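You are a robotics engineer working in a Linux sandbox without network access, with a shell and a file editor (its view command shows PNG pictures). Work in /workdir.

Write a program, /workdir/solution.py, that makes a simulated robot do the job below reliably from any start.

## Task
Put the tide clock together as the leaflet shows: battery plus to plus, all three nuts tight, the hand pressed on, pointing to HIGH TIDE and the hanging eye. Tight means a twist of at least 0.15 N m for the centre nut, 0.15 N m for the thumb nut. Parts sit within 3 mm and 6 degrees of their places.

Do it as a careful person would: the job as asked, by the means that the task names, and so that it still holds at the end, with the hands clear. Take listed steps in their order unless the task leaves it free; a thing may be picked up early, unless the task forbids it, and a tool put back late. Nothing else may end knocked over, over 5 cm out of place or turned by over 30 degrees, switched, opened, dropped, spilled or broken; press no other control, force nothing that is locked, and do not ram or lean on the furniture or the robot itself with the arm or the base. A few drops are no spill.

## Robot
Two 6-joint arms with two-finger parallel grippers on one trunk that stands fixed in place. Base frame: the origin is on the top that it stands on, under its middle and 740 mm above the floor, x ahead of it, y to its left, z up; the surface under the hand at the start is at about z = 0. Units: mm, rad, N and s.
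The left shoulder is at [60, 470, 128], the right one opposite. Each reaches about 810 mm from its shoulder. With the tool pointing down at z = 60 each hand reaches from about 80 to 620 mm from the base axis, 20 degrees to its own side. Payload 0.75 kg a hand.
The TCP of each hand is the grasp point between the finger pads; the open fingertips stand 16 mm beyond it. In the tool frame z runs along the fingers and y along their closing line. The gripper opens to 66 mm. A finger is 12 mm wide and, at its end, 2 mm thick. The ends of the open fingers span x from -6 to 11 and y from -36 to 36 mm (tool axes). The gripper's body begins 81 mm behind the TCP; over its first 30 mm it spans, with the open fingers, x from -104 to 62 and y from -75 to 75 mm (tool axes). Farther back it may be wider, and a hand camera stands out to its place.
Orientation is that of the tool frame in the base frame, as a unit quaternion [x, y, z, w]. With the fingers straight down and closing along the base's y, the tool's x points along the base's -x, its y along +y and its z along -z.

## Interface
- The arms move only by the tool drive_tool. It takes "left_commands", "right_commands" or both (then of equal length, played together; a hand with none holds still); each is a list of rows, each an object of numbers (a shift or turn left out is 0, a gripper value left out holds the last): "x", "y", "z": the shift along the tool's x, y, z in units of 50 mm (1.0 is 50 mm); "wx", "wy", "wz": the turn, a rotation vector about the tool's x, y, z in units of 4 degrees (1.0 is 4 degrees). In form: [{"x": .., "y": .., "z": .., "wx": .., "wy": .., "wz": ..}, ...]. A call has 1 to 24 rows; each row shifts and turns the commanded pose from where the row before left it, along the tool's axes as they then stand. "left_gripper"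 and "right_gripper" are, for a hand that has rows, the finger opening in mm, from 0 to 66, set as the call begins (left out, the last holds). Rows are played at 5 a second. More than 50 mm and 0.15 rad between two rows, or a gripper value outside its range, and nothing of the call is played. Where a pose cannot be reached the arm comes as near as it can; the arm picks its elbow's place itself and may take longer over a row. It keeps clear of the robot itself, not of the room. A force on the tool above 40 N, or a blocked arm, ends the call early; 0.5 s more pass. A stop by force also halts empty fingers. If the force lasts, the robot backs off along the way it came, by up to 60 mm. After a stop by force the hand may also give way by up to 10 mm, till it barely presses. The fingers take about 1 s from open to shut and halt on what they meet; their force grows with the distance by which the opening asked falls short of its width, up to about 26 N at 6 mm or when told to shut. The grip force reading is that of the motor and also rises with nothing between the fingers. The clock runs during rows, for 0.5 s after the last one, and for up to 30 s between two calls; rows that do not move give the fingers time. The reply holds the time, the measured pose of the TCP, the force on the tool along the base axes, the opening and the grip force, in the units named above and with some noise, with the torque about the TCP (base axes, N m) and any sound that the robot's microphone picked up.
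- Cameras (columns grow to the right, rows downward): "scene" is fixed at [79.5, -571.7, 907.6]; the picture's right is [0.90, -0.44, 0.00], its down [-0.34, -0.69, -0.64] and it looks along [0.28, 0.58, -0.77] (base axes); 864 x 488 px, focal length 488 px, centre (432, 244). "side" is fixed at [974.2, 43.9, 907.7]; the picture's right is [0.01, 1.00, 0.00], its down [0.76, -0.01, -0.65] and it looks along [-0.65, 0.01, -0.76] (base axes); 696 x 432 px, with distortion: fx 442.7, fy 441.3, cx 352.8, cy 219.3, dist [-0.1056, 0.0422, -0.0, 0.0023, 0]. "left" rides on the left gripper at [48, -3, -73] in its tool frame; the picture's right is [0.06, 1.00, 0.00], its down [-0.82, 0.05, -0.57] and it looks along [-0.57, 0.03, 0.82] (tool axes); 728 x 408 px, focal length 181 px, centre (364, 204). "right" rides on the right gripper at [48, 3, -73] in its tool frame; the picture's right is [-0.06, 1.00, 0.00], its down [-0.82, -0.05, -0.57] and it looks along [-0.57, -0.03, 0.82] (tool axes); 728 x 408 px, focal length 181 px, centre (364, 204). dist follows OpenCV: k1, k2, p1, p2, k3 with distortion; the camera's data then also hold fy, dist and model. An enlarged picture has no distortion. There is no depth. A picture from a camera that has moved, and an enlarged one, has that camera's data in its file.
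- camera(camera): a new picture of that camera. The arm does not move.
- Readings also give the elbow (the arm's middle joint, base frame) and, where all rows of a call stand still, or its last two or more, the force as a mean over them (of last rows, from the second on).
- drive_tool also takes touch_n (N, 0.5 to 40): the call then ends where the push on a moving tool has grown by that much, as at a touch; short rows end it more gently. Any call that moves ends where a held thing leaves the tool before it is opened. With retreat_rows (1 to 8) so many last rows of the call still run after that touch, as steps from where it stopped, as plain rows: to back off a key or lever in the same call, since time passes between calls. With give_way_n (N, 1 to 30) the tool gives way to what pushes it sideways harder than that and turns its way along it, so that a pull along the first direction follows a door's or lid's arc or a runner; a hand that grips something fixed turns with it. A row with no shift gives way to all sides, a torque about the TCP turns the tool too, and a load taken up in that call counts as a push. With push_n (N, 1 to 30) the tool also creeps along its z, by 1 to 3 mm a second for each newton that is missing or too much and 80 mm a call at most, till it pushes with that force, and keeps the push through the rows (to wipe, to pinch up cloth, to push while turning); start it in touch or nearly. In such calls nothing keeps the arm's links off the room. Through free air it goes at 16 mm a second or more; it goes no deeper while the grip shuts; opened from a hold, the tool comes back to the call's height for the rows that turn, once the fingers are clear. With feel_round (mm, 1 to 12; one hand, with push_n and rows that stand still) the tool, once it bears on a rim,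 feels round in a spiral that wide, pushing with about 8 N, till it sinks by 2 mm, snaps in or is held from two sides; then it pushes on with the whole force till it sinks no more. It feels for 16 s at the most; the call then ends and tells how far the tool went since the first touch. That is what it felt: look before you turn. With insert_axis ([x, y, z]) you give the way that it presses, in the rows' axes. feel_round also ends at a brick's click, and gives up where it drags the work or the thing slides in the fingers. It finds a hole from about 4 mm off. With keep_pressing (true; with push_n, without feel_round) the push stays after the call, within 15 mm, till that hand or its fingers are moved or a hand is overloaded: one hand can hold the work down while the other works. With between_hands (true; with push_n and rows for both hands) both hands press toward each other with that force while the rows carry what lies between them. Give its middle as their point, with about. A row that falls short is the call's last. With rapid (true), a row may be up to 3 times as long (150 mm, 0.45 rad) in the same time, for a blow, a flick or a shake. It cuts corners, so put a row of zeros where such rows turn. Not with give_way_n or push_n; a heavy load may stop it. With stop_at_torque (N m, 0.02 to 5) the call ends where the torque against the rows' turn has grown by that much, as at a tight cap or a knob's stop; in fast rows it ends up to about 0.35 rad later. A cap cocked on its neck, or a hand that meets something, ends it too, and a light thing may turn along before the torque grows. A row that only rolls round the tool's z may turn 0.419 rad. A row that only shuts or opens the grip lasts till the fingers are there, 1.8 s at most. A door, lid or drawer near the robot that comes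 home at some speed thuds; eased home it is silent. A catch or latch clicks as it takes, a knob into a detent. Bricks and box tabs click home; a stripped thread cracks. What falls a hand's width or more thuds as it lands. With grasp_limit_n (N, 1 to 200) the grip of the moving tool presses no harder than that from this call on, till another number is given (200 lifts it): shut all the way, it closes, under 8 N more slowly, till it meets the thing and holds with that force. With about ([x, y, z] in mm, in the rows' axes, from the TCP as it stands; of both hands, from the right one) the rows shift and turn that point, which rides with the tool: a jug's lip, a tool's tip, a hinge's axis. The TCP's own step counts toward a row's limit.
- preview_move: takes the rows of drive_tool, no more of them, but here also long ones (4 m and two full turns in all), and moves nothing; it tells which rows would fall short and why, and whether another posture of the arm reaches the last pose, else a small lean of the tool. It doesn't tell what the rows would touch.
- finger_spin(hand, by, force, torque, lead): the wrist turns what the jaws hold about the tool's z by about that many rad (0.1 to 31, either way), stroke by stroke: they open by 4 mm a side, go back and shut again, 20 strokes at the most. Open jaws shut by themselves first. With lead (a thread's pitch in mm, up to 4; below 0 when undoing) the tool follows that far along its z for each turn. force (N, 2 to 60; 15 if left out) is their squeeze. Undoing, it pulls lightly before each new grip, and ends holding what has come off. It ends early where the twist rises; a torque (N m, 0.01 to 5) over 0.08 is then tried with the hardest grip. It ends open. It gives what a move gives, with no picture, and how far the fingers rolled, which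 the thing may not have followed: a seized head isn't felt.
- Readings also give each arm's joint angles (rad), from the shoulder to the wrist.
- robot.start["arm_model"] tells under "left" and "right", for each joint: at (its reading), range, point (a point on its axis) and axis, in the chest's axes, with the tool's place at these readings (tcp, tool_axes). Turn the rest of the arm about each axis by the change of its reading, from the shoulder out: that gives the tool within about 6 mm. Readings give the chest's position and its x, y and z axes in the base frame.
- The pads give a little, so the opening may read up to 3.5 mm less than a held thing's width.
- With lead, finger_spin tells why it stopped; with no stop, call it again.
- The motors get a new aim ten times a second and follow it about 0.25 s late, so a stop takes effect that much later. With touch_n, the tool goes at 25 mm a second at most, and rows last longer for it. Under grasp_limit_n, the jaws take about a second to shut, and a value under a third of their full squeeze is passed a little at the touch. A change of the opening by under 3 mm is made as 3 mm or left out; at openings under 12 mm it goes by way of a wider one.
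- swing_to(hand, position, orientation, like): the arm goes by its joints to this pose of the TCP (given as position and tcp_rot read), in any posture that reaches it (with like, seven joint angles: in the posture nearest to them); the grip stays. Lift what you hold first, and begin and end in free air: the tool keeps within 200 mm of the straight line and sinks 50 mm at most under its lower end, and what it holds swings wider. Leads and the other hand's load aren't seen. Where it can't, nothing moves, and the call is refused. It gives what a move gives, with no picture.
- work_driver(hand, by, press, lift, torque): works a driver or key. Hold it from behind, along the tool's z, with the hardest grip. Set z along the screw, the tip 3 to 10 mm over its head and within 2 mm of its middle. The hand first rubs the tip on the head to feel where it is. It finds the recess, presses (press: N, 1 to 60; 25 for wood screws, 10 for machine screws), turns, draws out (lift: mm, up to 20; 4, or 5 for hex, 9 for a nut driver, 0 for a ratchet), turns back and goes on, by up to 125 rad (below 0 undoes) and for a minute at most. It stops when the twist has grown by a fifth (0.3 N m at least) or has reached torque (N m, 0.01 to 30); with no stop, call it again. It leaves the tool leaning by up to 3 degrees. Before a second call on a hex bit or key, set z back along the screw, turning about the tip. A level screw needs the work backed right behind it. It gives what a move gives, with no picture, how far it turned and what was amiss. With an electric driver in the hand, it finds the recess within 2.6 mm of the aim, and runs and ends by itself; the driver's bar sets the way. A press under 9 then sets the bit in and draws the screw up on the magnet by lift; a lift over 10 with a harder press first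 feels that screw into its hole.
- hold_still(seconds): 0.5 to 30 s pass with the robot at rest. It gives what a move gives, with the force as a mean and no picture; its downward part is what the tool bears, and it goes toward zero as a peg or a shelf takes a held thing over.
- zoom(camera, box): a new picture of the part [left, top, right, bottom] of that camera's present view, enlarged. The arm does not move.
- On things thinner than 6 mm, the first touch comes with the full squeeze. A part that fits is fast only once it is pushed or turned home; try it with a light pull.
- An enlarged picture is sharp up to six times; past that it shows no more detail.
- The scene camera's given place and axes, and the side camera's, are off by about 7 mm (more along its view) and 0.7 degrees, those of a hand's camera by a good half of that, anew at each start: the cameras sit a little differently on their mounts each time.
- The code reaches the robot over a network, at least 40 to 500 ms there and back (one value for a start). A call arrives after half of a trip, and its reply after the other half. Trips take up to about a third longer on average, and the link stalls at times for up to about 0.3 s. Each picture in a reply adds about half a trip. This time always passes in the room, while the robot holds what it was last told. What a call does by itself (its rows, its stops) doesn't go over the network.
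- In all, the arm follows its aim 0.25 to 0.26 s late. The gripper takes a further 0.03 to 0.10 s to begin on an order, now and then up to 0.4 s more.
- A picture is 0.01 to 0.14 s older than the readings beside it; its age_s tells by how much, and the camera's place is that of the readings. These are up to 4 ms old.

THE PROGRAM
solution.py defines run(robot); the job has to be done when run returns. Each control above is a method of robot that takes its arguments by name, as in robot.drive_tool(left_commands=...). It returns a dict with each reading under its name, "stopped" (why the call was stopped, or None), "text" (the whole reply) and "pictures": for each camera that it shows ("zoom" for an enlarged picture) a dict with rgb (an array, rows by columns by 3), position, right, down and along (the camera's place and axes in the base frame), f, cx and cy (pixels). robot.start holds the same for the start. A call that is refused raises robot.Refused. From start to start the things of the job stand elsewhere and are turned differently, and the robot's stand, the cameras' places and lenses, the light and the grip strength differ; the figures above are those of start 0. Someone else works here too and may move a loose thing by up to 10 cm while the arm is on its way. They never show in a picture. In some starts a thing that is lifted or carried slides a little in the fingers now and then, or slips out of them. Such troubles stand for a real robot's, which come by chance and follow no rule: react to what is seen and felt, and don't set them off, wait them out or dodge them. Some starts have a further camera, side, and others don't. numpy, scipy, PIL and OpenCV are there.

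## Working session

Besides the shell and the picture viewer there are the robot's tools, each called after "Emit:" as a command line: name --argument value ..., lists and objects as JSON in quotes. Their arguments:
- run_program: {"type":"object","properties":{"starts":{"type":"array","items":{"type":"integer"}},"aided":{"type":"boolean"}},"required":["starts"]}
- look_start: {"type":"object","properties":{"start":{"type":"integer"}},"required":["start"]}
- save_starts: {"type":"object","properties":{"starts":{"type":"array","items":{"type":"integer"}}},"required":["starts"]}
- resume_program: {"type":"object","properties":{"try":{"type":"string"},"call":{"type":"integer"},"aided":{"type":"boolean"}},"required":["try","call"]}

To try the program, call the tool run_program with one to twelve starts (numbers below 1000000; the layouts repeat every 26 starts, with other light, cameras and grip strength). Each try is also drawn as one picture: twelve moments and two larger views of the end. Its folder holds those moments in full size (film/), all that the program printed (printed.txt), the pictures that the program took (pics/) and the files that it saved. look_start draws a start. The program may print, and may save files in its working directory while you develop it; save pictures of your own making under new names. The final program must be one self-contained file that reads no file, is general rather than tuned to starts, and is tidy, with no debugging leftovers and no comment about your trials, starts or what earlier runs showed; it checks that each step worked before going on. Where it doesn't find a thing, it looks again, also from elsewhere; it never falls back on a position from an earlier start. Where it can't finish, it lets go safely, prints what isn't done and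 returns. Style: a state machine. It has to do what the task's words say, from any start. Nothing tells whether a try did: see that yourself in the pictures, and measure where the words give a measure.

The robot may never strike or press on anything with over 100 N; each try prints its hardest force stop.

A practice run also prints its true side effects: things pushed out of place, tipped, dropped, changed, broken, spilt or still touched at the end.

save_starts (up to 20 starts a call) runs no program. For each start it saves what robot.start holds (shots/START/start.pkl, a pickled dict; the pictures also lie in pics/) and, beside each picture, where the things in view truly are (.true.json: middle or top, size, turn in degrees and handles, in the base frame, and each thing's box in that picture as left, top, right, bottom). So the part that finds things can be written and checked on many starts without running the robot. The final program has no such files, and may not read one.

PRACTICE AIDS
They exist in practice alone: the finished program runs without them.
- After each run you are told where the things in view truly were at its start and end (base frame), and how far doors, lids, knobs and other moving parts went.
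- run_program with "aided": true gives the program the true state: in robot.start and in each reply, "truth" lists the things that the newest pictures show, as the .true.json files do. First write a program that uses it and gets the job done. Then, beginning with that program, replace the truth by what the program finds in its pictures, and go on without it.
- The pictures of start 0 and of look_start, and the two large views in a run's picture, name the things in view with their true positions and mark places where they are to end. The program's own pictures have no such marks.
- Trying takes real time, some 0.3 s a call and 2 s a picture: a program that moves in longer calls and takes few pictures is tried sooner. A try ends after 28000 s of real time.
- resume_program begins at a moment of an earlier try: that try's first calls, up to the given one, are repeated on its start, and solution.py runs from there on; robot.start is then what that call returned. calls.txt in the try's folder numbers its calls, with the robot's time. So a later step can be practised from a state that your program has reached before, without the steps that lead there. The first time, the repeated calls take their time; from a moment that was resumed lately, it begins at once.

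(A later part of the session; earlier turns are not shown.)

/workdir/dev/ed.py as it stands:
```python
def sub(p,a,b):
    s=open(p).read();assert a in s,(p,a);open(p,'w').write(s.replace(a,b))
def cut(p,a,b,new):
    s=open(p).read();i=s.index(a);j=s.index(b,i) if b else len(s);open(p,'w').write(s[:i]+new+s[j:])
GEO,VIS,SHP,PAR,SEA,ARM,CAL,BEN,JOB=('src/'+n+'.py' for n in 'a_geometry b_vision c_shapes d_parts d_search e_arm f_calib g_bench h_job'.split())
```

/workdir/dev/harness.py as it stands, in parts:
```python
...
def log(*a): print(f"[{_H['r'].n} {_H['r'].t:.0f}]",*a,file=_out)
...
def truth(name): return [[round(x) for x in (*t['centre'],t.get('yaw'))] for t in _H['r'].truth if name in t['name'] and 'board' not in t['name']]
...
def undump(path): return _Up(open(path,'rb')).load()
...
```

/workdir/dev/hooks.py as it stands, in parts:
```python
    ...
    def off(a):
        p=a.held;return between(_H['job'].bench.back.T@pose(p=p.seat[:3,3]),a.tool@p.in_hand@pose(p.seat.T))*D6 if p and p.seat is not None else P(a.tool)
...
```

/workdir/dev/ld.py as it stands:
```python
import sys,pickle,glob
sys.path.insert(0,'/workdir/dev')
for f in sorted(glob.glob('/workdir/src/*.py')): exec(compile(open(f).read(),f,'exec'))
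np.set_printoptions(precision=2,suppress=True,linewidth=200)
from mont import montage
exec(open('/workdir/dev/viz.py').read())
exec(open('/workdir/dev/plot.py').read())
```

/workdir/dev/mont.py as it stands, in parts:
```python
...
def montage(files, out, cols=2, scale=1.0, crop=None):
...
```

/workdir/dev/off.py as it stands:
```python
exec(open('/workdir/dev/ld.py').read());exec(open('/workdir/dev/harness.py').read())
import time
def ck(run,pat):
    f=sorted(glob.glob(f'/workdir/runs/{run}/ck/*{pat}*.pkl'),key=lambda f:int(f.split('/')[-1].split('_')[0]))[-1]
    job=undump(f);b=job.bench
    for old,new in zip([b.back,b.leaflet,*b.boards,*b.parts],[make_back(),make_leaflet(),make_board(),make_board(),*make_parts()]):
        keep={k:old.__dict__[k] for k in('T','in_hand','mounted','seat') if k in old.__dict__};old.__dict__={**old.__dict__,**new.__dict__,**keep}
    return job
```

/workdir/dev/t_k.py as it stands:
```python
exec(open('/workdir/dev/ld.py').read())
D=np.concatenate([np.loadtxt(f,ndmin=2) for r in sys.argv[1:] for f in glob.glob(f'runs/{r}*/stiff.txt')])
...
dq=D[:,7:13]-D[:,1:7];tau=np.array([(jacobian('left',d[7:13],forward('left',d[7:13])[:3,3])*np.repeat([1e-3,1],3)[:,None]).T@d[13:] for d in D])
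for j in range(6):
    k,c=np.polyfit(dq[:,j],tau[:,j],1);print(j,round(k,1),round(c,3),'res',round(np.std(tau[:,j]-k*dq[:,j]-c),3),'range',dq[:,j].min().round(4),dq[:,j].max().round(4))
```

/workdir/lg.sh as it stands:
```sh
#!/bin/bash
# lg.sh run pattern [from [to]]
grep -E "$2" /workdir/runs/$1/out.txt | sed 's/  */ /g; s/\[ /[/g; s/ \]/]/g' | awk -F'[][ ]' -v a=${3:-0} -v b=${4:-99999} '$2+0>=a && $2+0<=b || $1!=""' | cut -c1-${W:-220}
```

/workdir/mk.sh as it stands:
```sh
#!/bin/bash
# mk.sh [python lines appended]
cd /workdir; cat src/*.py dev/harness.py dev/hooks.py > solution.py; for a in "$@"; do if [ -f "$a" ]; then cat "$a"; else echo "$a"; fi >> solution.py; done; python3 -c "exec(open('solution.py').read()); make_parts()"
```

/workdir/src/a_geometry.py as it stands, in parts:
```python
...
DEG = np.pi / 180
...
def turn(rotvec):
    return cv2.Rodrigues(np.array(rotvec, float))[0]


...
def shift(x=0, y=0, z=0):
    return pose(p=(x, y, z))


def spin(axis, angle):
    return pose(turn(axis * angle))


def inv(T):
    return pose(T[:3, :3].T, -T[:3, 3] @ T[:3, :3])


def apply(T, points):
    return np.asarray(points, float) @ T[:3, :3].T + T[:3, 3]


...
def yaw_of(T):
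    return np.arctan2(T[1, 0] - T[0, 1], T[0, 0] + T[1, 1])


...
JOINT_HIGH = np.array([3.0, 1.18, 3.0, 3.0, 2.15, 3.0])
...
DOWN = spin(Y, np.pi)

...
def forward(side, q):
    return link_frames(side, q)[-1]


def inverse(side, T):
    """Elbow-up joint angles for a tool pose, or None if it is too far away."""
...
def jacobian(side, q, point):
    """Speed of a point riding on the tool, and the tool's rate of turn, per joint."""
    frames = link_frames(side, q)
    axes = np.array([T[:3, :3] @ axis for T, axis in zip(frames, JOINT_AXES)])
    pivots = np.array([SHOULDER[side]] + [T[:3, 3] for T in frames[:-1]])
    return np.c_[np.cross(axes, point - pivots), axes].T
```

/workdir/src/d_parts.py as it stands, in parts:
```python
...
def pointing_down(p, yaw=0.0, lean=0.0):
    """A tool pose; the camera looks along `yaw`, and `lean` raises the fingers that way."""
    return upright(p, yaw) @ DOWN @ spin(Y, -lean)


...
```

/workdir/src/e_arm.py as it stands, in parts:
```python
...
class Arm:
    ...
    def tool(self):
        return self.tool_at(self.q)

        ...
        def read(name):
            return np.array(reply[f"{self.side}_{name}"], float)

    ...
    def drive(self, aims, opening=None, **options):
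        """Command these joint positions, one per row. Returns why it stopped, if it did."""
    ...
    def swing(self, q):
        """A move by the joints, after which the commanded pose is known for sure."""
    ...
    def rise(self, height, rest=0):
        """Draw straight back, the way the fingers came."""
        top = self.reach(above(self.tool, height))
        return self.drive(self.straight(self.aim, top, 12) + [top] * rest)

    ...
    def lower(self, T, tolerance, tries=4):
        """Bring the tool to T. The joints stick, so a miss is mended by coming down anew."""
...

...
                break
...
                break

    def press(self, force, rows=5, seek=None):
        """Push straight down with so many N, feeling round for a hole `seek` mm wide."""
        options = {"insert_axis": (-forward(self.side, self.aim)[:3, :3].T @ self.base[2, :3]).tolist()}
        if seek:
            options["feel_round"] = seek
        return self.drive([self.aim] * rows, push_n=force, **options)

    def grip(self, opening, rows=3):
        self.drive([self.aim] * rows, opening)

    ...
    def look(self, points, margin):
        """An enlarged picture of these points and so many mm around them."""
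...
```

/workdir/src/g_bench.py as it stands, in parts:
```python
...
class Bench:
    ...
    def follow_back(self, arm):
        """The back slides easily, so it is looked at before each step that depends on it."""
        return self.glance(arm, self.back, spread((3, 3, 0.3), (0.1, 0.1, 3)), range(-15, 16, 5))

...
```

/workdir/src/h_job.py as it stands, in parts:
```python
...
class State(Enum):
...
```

```bash
cd /workdir; r=$(ls -t runs | head -1); echo $r; sed -i 's/^dq=D/D=D[D[:,15]>5];print(len(D))\ndq=D/' dev/t_k.py; python3 dev/t_k.py $r
```

```text
019_start26
20
0 150.1 0.188 res 0.292 range -0.0124 0.0076
1 114.0 -6.012 res 1.552 range -0.0304 -0.0
2 287.9 -1.71 res 0.663 range -0.0127 0.0114
3 71.2 -0.164 res 0.2 range -0.0035 0.0067
4 140.8 -0.39 res 0.942 range 0.0043 0.0238
5 1.1 0.008 res 0.022 range -0.0095 0.0068
```

```bash
cd /workdir
python3 - <<'E'
exec(open('dev/ed.py').read())
sub(ARM,"    def press(self",'''    def bear(self, force):
        """Lean the command into what the tool stands on until it is pressed down with so many N."""
        for _ in range(5):
            missing = min(force - self.force[2], 12)
            if missing < 2:
                break
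            rates = jacobian(self.side, self.q, apply(forward(self.side, self.q), 12 * Z))[2] / 1000
            aim = self.aim - missing * rates / JOINT_STIFFNESS
            if self.drive([*np.linspace(self.aim, aim, 4)[1:], aim, aim]):
                break

    def press(self''')
sub(GEO,"DOWN = spin","JOINT_STIFFNESS = np.array([150, 400, 550, 70, 140, 22])      # N m per rad\nDOWN = spin")
E
cat > dev/x1.py <<'E'
RESUME='/workdir/runs/015_start26/ck/202_FASTEN_centrenut.pkl'
def EXPERIMENT(job):
    b,p,a=job.bench,job.part,job.plan.arm;dial=b.parts[2];a.aim=a.q;a.held=None
    def st(tag): log(tag,'tip',apply(inv(b.back.T)@a.tool,(3.4,0,16)),'q6',round(a.q[5],3),'lag',round((a.aim[5]-a.q[5])*1e3,1),'F',a.force,_H['r'].last[a.side+'_moment'],'w',a.opening)
    def see():
        v=a.look(apply(b.back.T,(0,0,48)),80);log('  ',truth('centre nut')[:1],truth('dial'),truth('back'))
    yaw=yaw_of(a.tool@DOWN);a.rise(50);a.swing(a.aim);a.drive([a.aim]*2);b.follow_back(a)
    T=pointing_down(apply(b.back.T,(0,0,54)),yaw)@shift(-3.4,0,-16);a.lower(T,(1,1,1.2));st('low');a.grip(0,1);st('shut');a.bear(13);st('pressed')
    for i in range(14):
        A=forward(a.side,a.aim+a.zeros);G=[inverse(a.side,A@shift(3.4)@spin(Z,t*(.25 if i<2 else .1))@shift(-3.4))-a.zeros for t in (.5,1,1,1,1)]
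        r=a.drive(G);st('t');see()
        if r: break
    a.grip(33,1);st('open');see()
    job.state=State.END
E
./mk.sh dev/x1.py; cat > lx.sh <<'E'
r=$(ls -t /workdir/runs | head -1); echo $r; /workdir/lg.sh $r . | grep -v "grip\|resume\|descend" | awk '/^[^a-z]*\[\[/{sub(/^\[[0-9 ]*\]/,"");printf "%s",$0;next}{printf "\n%s",$0}'
E
```

```text
(no output)
```

Emit:
resume_program --try "017_start26" --call 248 --aided true

```text
start 26: the program ran to its end; ended at 609 s after 40 calls; force stops 0; side effects: none; picture: runs/020_start26/film.png
truly, at the start (base frame, mm): tide clock back middle [344.0, 102.0, 35.0], turned -88.0 degrees; clock movement middle [254.0, 509.0, 30.0], turned -166.0 degrees; tide dial middle [385.0, 340.0, 26.0], turned -90.0 degrees; porthole rim middle [360.0, -149.0, 27.0], turned -180.0 degrees; battery middle [348.0, 264.0, 15.0], turned 18.0 degrees; centre nut middle [357.0, -56.0, 14.0], turned 81.0 degrees; clock hand middle [527.0, 487.0, 6.0], turned -89.0 degrees; thumb nut middle [182.0, -159.0, 7.0], turned -150.0 degrees; thumb nut middle [198.0, -306.0, 15.0], turned 95.0 degrees; movement board middle [335.0, 360.0, 10.0], turned -90.0 degrees; porthole board middle [323.0, -188.0, 4.0], turned -93.0 degrees; tide clock leaflet middle [593.0, 115.0, 133.0], turned -86.0 degrees
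truly, at the end (base frame, mm): tide clock back middle [345.0, 102.0, 35.0], turned -87.0 degrees; clock movement middle [347.0, 102.0, 43.0], turned -88.0 degrees; tide dial middle [338.0, 102.0, 43.0], turned -87.0 degrees; porthole rim middle [360.0, -149.0, 27.0], turned -180.0 degrees; centre nut middle [338.0, 102.0, 54.0], turned 83.0 degrees; clock hand middle [527.0, 487.0, 6.0], turned -89.0 degrees; thumb nut middle [182.0, -159.0, 7.0], turned -150.0 degrees; thumb nut middle [198.0, -306.0, 15.0], turned 95.0 degrees; tide clock leaflet middle [593.0, 115.0, 133.0], turned -86.0 degrees; movement board middle [335.0, 360.0, 10.0], turned -90.0 degrees; porthole board middle [323.0, -188.0, 4.0], turned -93.0 degrees
calls 242 t 609 END centre nut
```

```bash
cd /workdir; sh lx.sh
```

```text
020_start26

[206 564] glance back False 0.25 171 [0. 0. 0. 0. 0. 0.]
[209 579] low tip [-0.09 -0.08 53.37] q6 -1.5 lag 0.3 F [0.4 -0.6 0.5] [0.08, 0.02, 0.01] w 33.4
[210 580] shut tip [-0.66 -0.25 53.16] q6 -1.5 lag 0.5 F [0.2 0. 3.4] [-0.02, -0.01, -0.01] w 20.5
[212 583] pressed tip [-0.71 -0.09 52.48] q6 -1.498 lag -1.6 F [1.4 -1.5 16.2] [0.09, 0.17, 0.0] w 20.5
[213 585] t tip [-0.97 0.39 52.47] q6 -1.251 lag 1.5 F [-3.1 2.3 8.2] [-0.17, -0.17, 0.02] w 20.5 [[338, 102, 55, 133]] [[338, 101, 44, -86]] [[345, 102, 35, -87]]
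[215 586] t tip [-1.13 0.81 52.47] q6 -1.001 lag 0.7 F [-2.9 3.6 8.6] [-0.09, -0.11, -0.01] w 20.5 [[338, 102, 55, 118]] [[338, 102, 44, -86]] [[345, 102, 35, -87]]
[217 588] t tip [-1.05 0.81 52.46] q6 -0.905 lag 4.1 F [-2.2 3.5 9.2] [-0.12, -0.12, 0.03] w 20.5 [[338, 102, 55, 113]] [[338, 102, 44, -86]] [[345, 102, 35, -87]]
[219 590] t tip [-1.17 0.94 52.46] q6 -0.808 lag 6.6 F [-2.1 3. 7.5] [-0.15, -0.13, 0.02] w 20.5 [[338, 102, 55, 107]] [[338, 102, 44, -86]] [[345, 102, 35, -87]]
[221 592] t tip [-1.14 0.88 52.36] q6 -0.712 lag 10.3 F [-0.1 0.9 13.8] [0.12, 0.14, 0.11] w 20.5 [[338, 102, 55, 102]] [[338, 102, 44, -86]] [[345, 102, 35, -87]]
[223 593] t tip [-0.97 0.89 52.15] q6 -0.62 lag 17.7 F [-1.4 0.4 13.] [0.13, 0.12, 0.2] w 20.5 [[338, 102, 55, 98]] [[338, 102, 44, -86]] [[345, 102, 35, -87]]
[225 595] t tip [-0.98 0.92 52.05] q6 -0.525 lag 22.0 F [-2.4 2.1 7.2] [-0.07, -0.12, 0.21] w 20.5 [[338, 102, 55, 93]] [[338, 102, 43, -86]] [[345, 102, 35, -87]]
[227 597] t tip [-0.77 0.7 52.05] q6 -0.425 lag 21.2 F [-0.4 0.5 11.6] [0.08, 0.04, 0.3] w 20.5 [[338, 102, 54, 88]] [[338, 102, 43, -87]] [[345, 102, 35, -87]]
[229 598] t tip [-0.77 0.68 51.95] q6 -0.335 lag 30.5 F [-1.9 1.7 12.9] [0.01, 0.16, 0.37] w 20.7 [[338, 102, 54, 84]] [[338, 102, 43, -87]] [[345, 102, 35, -87]]
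[231 600] t tip [-0.86 0.78 51.44] q6 -0.228 lag 23.0 F [1.4 -0.5 12.1] [0.13, 0.12, 0.3] w 21.2 [[338, 102, 54, 84]] [[338, 102, 43, -87]] [[345, 102, 35, -87]]
[233 602] t tip [-0.92 0.75 51.03] q6 -0.127 lag 20.9 F [1.8 -0.6 11.9] [0.15, 0.11, 0.24] w 21.6 [[338, 102, 54, 84]] [[338, 102, 43, -87]] [[345, 102, 35, -87]]
[235 604] t tip [-1.08 1.11 50.84] q6 -0.025 lag 18.1 F [-0.5 2.4 9.3] [0.02, 0.07, 0.19] w 21.9 [[338, 102, 54, 83]] [[338, 102, 43, -87]] [[345, 102, 35, -87]]
[237 605] t tip [-1.09 1.16 50.43] q6 0.083 lag 9.4 F [-1.6 2.8 6.9] [0.0, -0.03, 0.14] w 21.9 [[338, 102, 54, 83]] [[338, 102, 43, -87]] [[345, 102, 35, -87]]
[239 607] t tip [-1. 0.96 50.03] q6 0.188 lag 4.2 F [-2.5 2.3 8.3] [-0.03, 0.02, 0.02] w 21.4 [[338, 102, 54, 83]] [[338, 102, 43, -87]] [[345, 102, 35, -87]]
[241 609] open tip [-0.92 0.93 50.02] q6 0.189 lag 3.1 F [-0.1 -1.2 0.5] [0.12, 0.06, -0.02] w 33.4 [[338, 102, 54, 83]] [[338, 102, 43, -87]] [[345, 102, 35, -87]]
```

```bash
cd /workdir
cat > tmp/t.py <<'E'
exec(open('/workdir/dev/off.py').read())
for run in ('014_start1','014_start2','014_start4','015_start26','015_start3'):
  for st in ('INSERT_dial','FASTEN_dial'):
    try: j=ck(run,st)
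    except IndexError: continue
    print(run,st,round(yaw_of(inv(j.part.in_hand)@DOWN)/DEG%45,1),j.plan.arm.opening)
ims=[]
for f in glob.glob('runs/014_start*/d/*_load.pkl'):
    V,n,a,b=undump(f)
    if n=='hand': ims.append(np.clip((V[0].rgb[:,214:514,::-1]/255.)**.6*255,0,255).astype(np.uint8))
for f in glob.glob('runs/014_start*/d/*_insp.pkl'):
    V,n,a,b=undump(f)
    if n=='hand': ims+=[v.rgb[:,214:514,::-1] for v in V]
montage(ims[:10],'tmp/m.png',5,1)
E
python3 tmp/t.py
```

```text
014_start1 INSERT_dial 29.9 19.2
014_start2 INSERT_dial 45.0 19.7
014_start4 INSERT_dial 44.9 20.0
015_start26 INSERT_dial 0.0 19.8
015_start26 FASTEN_dial 0.0 19.8
015_start3 INSERT_dial 14.9 19.1
015_start3 FASTEN_dial 14.9 18.5
```

View /workdir/tmp/m.png

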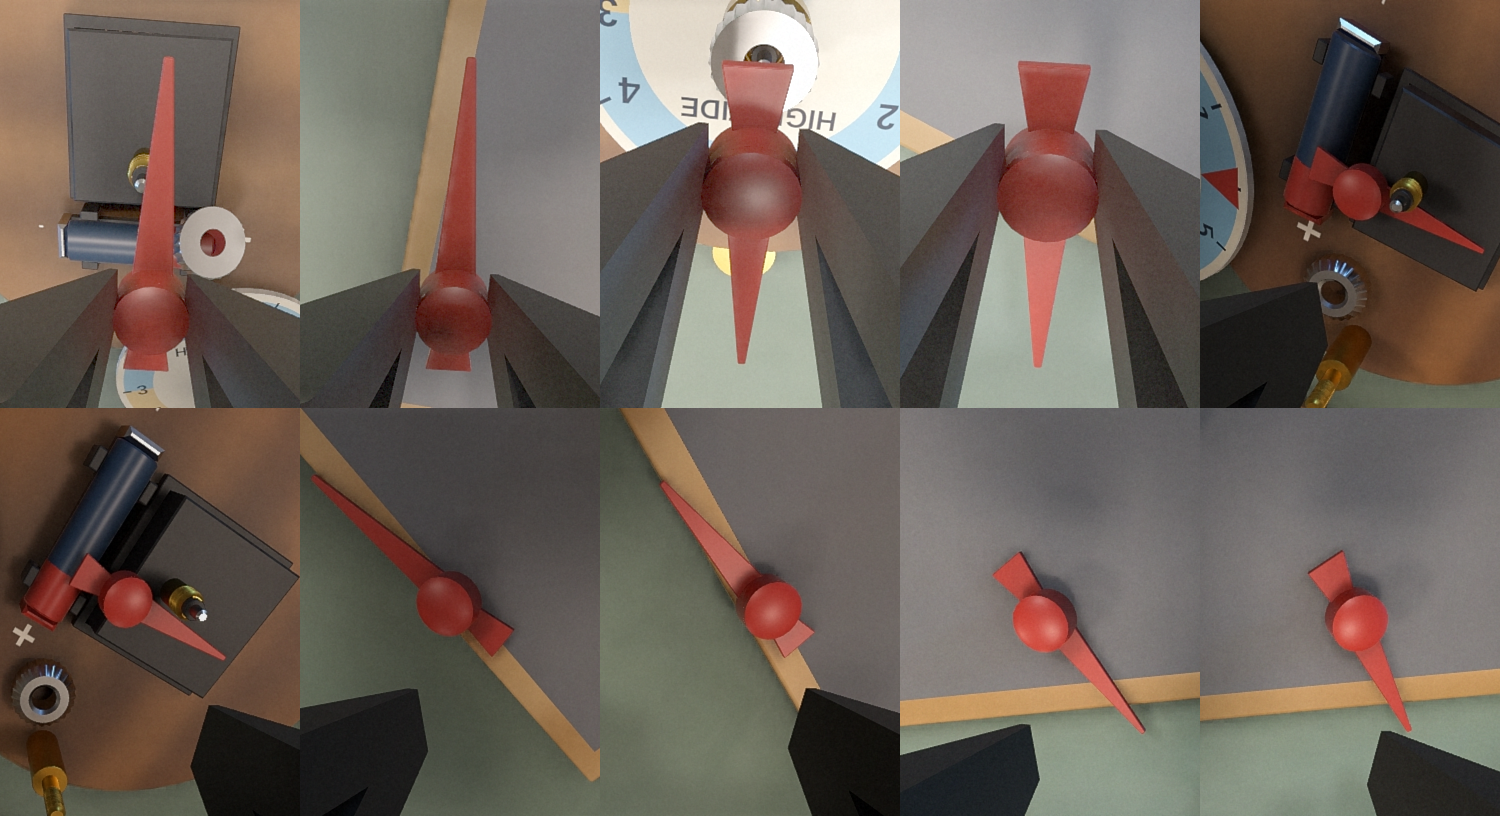

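```bash
cd /workdir && ls && wc -l src/*.py dev/*.py && cat mk.sh && cat src/a_geometry.py
```

```text
dev
lg.sh
lx.sh
mk.sh
pics
runs
shots
solution.py
src
start0
tmp
   131 src/a_geometry.py
   235 src/b_vision.py
   188 src/c_shapes.py
   154 src/d_parts.py
   141 src/d_search.py
   278 src/e_arm.py
    66 src/f_calib.py
   188 src/g_bench.py
   211 src/h_job.py
    15 dev/c1.py
    32 dev/c2.py
    18 dev/c3.py
    10 dev/data.py
    22 dev/e1.py
    28 dev/e2.py
    37 dev/e3.py
    24 dev/e4.py
    42 dev/e5.py
    31 dev/e6.py
    38 dev/e7.py
    62 dev/e8.py
     5 dev/ed.py
    50 dev/explib.py
    82 dev/harness.py
    25 dev/hooks.py
    17 dev/kin0.py
     7 dev/ld.py
    29 dev/m2.py
    49 dev/m_back.py
    33 dev/m_fing.py
    80 dev/m_parts.py
    18 dev/mont.py
     8 dev/off.py
     9 dev/plot.py
    13 dev/showtruth.py
    13 dev/t_det.py
    14 dev/t_fix.py
     6 dev/t_k.py
    15 dev/t_k2.py
    11 dev/t_mos.py
    10 dev/t_mov.py
    10 dev/t_peg.py
    67 dev/viz.py
    14 dev/x1.py
    11 dev/x2.py
  2547 total
#!/bin/bash
# mk.sh [python lines appended]
cd /workdir; cat src/*.py dev/harness.py dev/hooks.py > solution.py; for a in "$@"; do if [ -f "$a" ]; then cat "$a"; else echo "$a"; fi >> solution.py; done; python3 -c "exec(open('solution.py').read()); make_parts()"
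from enum import Enum, auto
from functools import lru_cache
from itertools import product

import cv2
import numpy as np
from scipy.optimize import least_squares
from scipy.spatial.transform import Rotation

# ---------------------------------------------------------------- geometry

X, Y, Z = np.eye(3)
DEG = np.pi / 180
norm = np.linalg.norm


def unit(v):
    return v / norm(v, axis=-1, keepdims=True)


def wrap(angle, period=2 * np.pi):
    return (angle + period / 2) % period - period / 2


def turn(rotvec):
    return cv2.Rodrigues(np.array(rotvec, float))[0]


def rotvec(R):
    return Rotation.from_matrix(R[:3, :3]).as_rotvec()


def pose(R=np.eye(3), p=(0, 0, 0)):
    T = np.eye(4)
    T[:3, :3], T[:3, 3] = R[:3, :3], p
    return T


def shift(x=0, y=0, z=0):
    return pose(p=(x, y, z))


def spin(axis, angle):
    return pose(turn(axis * angle))


def inv(T):
    return pose(T[:3, :3].T, -T[:3, 3] @ T[:3, :3])


def apply(T, points):
    return np.asarray(points, float) @ T[:3, :3].T + T[:3, 3]


def nudge(T, step):
    """T shifted by step[:3] and turned by step[3:], in its own axes."""
    return T @ pose(turn(step[3:]), step[:3])


def between(A, B):
    """The step that nudges A into B."""
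    D = inv(A) @ B
    return np.r_[D[:3, 3], rotvec(D)]


def yaw_of(T):
    return np.arctan2(T[1, 0] - T[0, 1], T[0, 0] + T[1, 1])


def tilt_of(T):
    return np.arccos(np.clip(T[2, 2], -1, 1))


def upright(p, yaw=0.0):
    return pose(turn(Z * yaw), p)


# -------------------------------------------------------------- kinematics

SHOULDER = {"left": np.array([60.0, 470, 128]), "right": np.array([60.0, -470, 128])}
JOINT_SIGNS = {"left": np.array([-1, 1, 1, -1, 1, -1]), "right": np.ones(6)}
UPPER_ARM, FOREARM, HAND_LENGTH = np.array([59.55, 0, 300]), 300.0, 199.7
JOINT_AXES = (Z, Y, Y, Z, Y, Z)
LINKS = (0 * Z, UPPER_ARM, FOREARM * Z, 0 * Z, 0 * Z, HAND_LENGTH * Z)
JOINT_LOW = np.array([-3.0, -1.75, 0.12, -3.0, -1.78, -3.0])
JOINT_HIGH = np.array([3.0, 1.18, 3.0, 3.0, 2.15, 3.0])
JOINT_STIFFNESS = np.array([150, 400, 550, 70, 140, 22])      # N m per rad
DOWN = spin(Y, np.pi)


def link_frames(side, q):
    """The frame at the far end of each link; the last one is the tool's."""
    T, frames = pose(p=SHOULDER[side]), []
    for axis, link, angle in zip(JOINT_AXES, LINKS, q):
        R = turn(axis * angle)
        T = T @ pose(R, R @ link)
        frames.append(T)
    return frames


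def forward(side, q):
    return link_frames(side, q)[-1]


def inverse(side, T):
    """Elbow-up joint angles for a tool pose, or None if it is too far away."""
    wrist = T[:3, 3] - HAND_LENGTH * T[:3, 2] - SHOULDER[side]
    upper, reach = norm(UPPER_ARM), norm(wrist)
    cosine = (reach ** 2 - upper ** 2 - FOREARM ** 2) / (2 * upper * FOREARM)
    if abs(cosine) >= 1:
        return None
    bend, crank = np.arccos(cosine), np.arctan2(UPPER_ARM[0], UPPER_ARM[2])
    waist = np.arctan2(wrist[1], wrist[0])
    shoulder = (np.arctan2(norm(wrist[:2]), wrist[2]) - crank
                - np.arctan2(FOREARM * np.sin(bend), upper + FOREARM * cosine))
    elbow = bend + crank
    W = (turn(Z * waist) @ turn(Y * (shoulder + elbow))).T @ T[:3, :3]
    return np.array([waist, shoulder, elbow, np.arctan2(W[1, 2], W[0, 2]),
                     np.arccos(np.clip(W[2, 2], -1, 1)), np.arctan2(W[2, 1], -W[2, 0])])


def within_limits(q):
    return q is not None and bool(np.all(q > JOINT_LOW) and np.all(q < JOINT_HIGH))


def jacobian(side, q, point):
    """Speed of a point riding on the tool, and the tool's rate of turn, per joint."""
    frames = link_frames(side, q)
    axes = np.array([T[:3, :3] @ axis for T, axis in zip(frames, JOINT_AXES)])
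    pivots = np.array([SHOULDER[side]] + [T[:3, 3] for T in frames[:-1]])
    return np.c_[np.cross(axes, point - pivots), axes].T
```

```bash
cd /workdir && cat src/b_vision.py
```

```text
# ------------------------------------------------------ fitting shapes to pictures

class Solid:
    """A convex body that hides edges: half spaces, a round wall, a bore."""

    def __init__(self, planes, centre=(0, 0), radius=None, bore=None):
        self.planes = np.array(planes, float)
        self.centre, self.radius, self.bore = np.array(centre, float), radius, bore

    def distance(self, points):
        d = (points @ self.planes[:, :3].T - self.planes[:, 3]).max(1)
        if self.radius:
            r = norm(points[:, :2] - self.centre, axis=1)
            d = np.maximum(d, np.maximum(r - self.radius, self.bore - r) if self.bore else r - self.radius)
        return d

    def _chord(self, start, way, radius):
        p, d = start[:, :2] - self.centre, way[:, :2]
        a, b = (d * d).sum(1) + 1e-12, (p * d).sum(1)
        root = np.sqrt(np.maximum(b * b - a * ((p * p).sum(1) - radius ** 2), 0))
        return (-b - root) / a, (-b + root) / a

    def hides(self, points, eye, skin=0.08):
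        way = eye - points
        room = self.planes[:, 3] - skin - points @ self.planes[:, :3].T
        rate = way @ self.planes[:, :3].T
        t = room / np.where(np.abs(rate) < 1e-9, 1e-9, rate)
        enter = np.where(rate <= -1e-9, t, 0).max(1).clip(0)
        leave = np.where(rate > -1e-9, t, 1).min(1).clip(max=1)
        if self.radius:
            a, b = self._chord(points, way, self.radius - skin)
            enter, leave = np.maximum(enter, a), np.minimum(leave, b)
        hidden = leave > enter
        if self.bore:
            a, b = self._chord(points, way, self.bore + skin)
            hidden &= (enter < a) | (leave > b)
        return hidden


class Shape:
    """The edges of a part as sample points with tangents, its solids, and shapes mounted on it."""

    def __init__(self, spacing):
        self.spacing, self.solids, self.riders = spacing, [], []
        self.points, self.tangents = np.zeros((0, 3)), np.zeros((0, 3))
        self.flanks = np.zeros((0, 4))

    def _steps(self, length):
        n = max(2, int(length / self.spacing))
        return (np.arange(n) + 0.5) / n

    def _add(self, points, tangents):
        self.points = np.r_[self.points, points]
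        self.tangents = np.r_[self.tangents, tangents]

    def line(self, a, b):
        a, b = np.array(a, float), np.array(b, float)
        t = self._steps(norm(b - a))
        self._add(a + np.outer(t, b - a), np.tile(unit(b - a), (len(t), 1)))

    def outline(self, corners, z):
        for a, b in zip(corners, corners[1:]):
            self.line((*a, z), (*b, z))

    def rectangle(self, x0, x1, y0, y1, z):
        self.outline([(x0, y0), (x1, y0), (x1, y1), (x0, y1), (x0, y0)], z)

    def circle(self, radius, z, centre=(0, 0), arc=(0, 2 * np.pi)):
        a = arc[0] + (arc[1] - arc[0]) * self._steps(radius * (arc[1] - arc[0]))
        c, s = np.cos(a), np.sin(a)
        self._add(np.c_[centre[0] + radius * c, centre[1] + radius * s, 0 * a + z],
                  np.c_[-s, c, 0 * a])

    def flank(self, radius, z0, z1, centre=(0, 0)):
        """The two outlines of an upright cylinder, which follow the viewer."""
        z = z0 + (z1 - z0) * self._steps(z1 - z0)
        for r in (radius, -radius):
            self.flanks = np.r_[self.flanks, np.c_[np.tile(centre, (len(z), 1)), z, 0 * z + r]]

    def cylinder(self, radius, z0, z1, centre=(0, 0), bore=None):
        self.solids.append(Solid([(0, 0, 1, z1), (0, 0, -1, -z0)], centre, radius, bore))

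    def drum(self, radius, z0, z1, centre=(0, 0)):
        """A cylinder with all its edges."""
        self.cylinder(radius, z0, z1, centre)
        self.flank(radius, z0, z1, centre)
        for z in (z0, z1):
            self.circle(radius, z, centre)

    def box(self, x0, x1, y0, y1, z0, z1):
        self.solids.append(Solid(np.c_[np.r_[np.eye(3), -np.eye(3)], [x1, y1, z1, -x0, -y0, -z0]]))

    def distance(self, points):
        return np.min([solid.distance(points) for solid in self.solids]
                      + [shape.distance(apply(inv(T), points)) for shape, T in self.riders], axis=0)

    def hides(self, points, eye, skin=0.08):
        hidden = np.zeros(len(points), bool)
        for solid in self.solids:
            hidden |= solid.hides(points, eye, skin)
        for shape, T in self.riders:
            hidden |= shape.hides(apply(inv(T), points), apply(inv(T), eye), min(skin, -0.7))
        return hidden

    def seen_from(self, eye):
        axis, r = self.flanks[:, :3], self.flanks[:, 3:]
        way = (eye - axis) * [1, 1, 0]
        sine = np.clip(r / (norm(way, axis=1, keepdims=True) + 1e-9), -1, 1)
        way = unit(way + 1e-9 * X)
        rims = axis + r * (way * sine + np.cross(Z, way) * np.sqrt(1 - sine ** 2))
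        rims = rims[np.abs(sine[:, 0]) < 0.8]
        points = np.r_[self.points, rims]
        tangents = np.r_[self.tangents, np.tile(Z, (len(rims), 1))]
        shown = ~self.hides(points, eye)
        return points[shown], tangents[shown]


class View:
    """A picture, the pose of its camera, and the things that stand in its way."""

    def __init__(self, picture):
        self.rgb = np.ascontiguousarray(picture["rgb"], np.uint8)
        axes = np.array([picture[k] for k in ("right", "down", "along")], float).T
        self.T = pose(Rotation.from_matrix(axes).as_matrix(), picture["position"])
        self.f = float(picture["f"])
        self.centre = np.array([picture["cx"], picture["cy"]], float) - 0.5
        self.size = np.array(self.rgb.shape[1::-1])
        self.smooth = cv2.GaussianBlur(self.rgb.astype(np.float32), (0, 0), 0.8)
        self.screens = []

    def project(self, points):
        c = apply(inv(self.T), points)
        return self.f * c[..., :2] / np.maximum(c[..., 2:], 1e-3) + self.centre

    def ray(self, pixels):
        d = (np.asarray(pixels, float) - self.centre) / self.f
        return unit(d @ self.T[:3, :2].T + self.T[:3, 2])

    def on_level(self, pixels, z):
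        d = self.ray(pixels)
        return self.T[:3, 3] + d * (z - self.T[2, 3]) / np.minimum(d[..., 2:], -1e-3)

    def shows(self, points, screens=(), border=3):
        uv = self.project(points)
        shown = np.all((uv > border) & (uv < self.size - 1 - border), axis=1)
        for shape, T, margin in (*self.screens, *screens):
            local = inv(T)
            shown &= ~shape.hides(apply(local, points), apply(local, self.T[:3, 3]), -margin)
        return shown

    def sample(self, pixels):
        grid = np.asarray(pixels, np.float32)
        flat = cv2.remap(self.smooth, grid.reshape(len(grid), -1, 2), None, cv2.INTER_LINEAR,
                         borderMode=cv2.BORDER_REPLICATE)
        return flat.reshape(*grid.shape[:-1], 3)

    def edge_strength(self, pixels, normals, reach):
        """Contrast across the model's edge, at each pixel step along its normals."""
        along = normals[:, ::-1] * [1, -1]
        steps = np.arange(-reach - 2, reach + 3)[None, :, None, None]
        lanes = np.array([-1.5, 0, 1.5])[None, None, :, None]
        strip = self.sample(pixels[:, None, None] + steps * normals[:, None, None]
                            + lanes * along[:, None, None])
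        mean = strip.mean(2)
        across = norm(mean[:, 2:] - mean[:, :-2], axis=2) / 2
        askew = norm(strip[:, 1:-1, 2] - strip[:, 1:-1, 0], axis=2) / 3
        return across, askew


class Fit:
    """A fitted pose, how firmly the picture holds it, and the share of edges found."""

    def __init__(self, T, information=np.zeros((6, 6)), share=0.0, count=0):
        self.T, self.information, self.share, self.count = T, information, share, count


def spread(mm, degrees):
    """Information matrix of a pose known to so many mm and degrees, in its own axes."""
    return np.diag(np.r_[np.ones(3) * mm, np.ones(3) * degrees * DEG] ** -2.0)


def match_edges(view, shape, T, screens, reach_mm):
    """For each visible model point, the picture's three best edges across it."""
    points, tangents = shape.seen_from(apply(inv(T), view.T[:3, 3]))
    shown = view.shows(apply(T, points), screens)
    points, tangents = points[shown], tangents[shown]
    if len(points) < 8:
        return None
    uv = view.project(apply(T, points))
    normals = unit(view.project(apply(T, points + 0.01 * tangents)) - uv + 1e-12)[:, ::-1] * [1, -1]
    scale = view.f / np.median(apply(inv(view.T) @ T, points)[:, 2])
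    reach = int(np.clip(reach_mm * scale, 3, 60))
    strength, askew = view.edge_strength(uv, normals, reach)
    before, here, after = strength[:, :-2], strength[:, 1:-1], strength[:, 2:]
    peak = (here >= before) & (here > after) & (here > 1.2) & (askew[:, 1:-1] < 0.5 * here + 0.3)
    offsets = np.arange(-reach, reach + 1) + (before - after) / (2 * (before - 2 * here + after) - 1e-6)
    order = np.argsort(-here * peak, axis=1)[:, :3]
    power = np.take_along_axis(here * peak, order, 1)
    offsets = np.where(power > 0, np.take_along_axis(offsets, order, 1), 0)
    weights = np.sqrt(power / (power[:, :1] + 1e-6)) * power / (power + 3)
    return points, normals, (uv * normals).sum(1)[:, None] + offsets, weights, scale


def pixel_rates(view, T, points, normals):
    """How far each edge point moves across itself for a nudge of the part."""
    local = inv(view.T) @ T
    c = apply(local, points)
    g = np.c_[normals, -(normals * c[:, :2]).sum(1) / c[:, 2]] * view.f / c[:, 2:] @ local[:3, :3]
    return np.c_[g, np.cross(points, g)]


def fit(views, shape, guess, prior, reach=3.0, screens=(), expected=None):
    """Pull a shape onto the edges in the views, narrowing the search from `reach` mm."""
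    T, expected = guess, guess if expected is None else expected
    for stage in np.geomspace(reach, 0.3, 2 + int(1.6 * np.log2(reach / 0.3))):
        matches = [(v, *m) for v in views if (m := match_edges(v, shape, T, screens, stage))]
        if not matches:
            return Fit(guess)
        for _ in range(4):
            rates, misses, trust, found = [], [], [], []
            for view, points, normals, places, weights, scale in matches:
                gaps = places - (view.project(apply(T, points)) * normals).sum(1)[:, None]
                width = max(0.4 * stage * scale, 0.7)
                votes = weights / (1 + (gaps / width) ** 2) ** 2
                best = np.arange(len(gaps)), votes.argmax(1)
                rates.append(pixel_rates(view, T, points, normals))
                misses.append(gaps[best])
                trust.append(votes[best] / (2 * width) ** 2)
                found.append((weights[best] > 0.15) & (np.abs(gaps[best]) < 1.5 * width))
            J, r, w, found = (np.concatenate(a) for a in (rates, misses, trust, found))
            information = J.T @ (J * w[:, None])
            T = nudge(T, np.linalg.solve(information + prior, J.T @ (w * r) + prior @ between(T, expected)))
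    return Fit(T, information, found.mean(), int(found.sum()))
```

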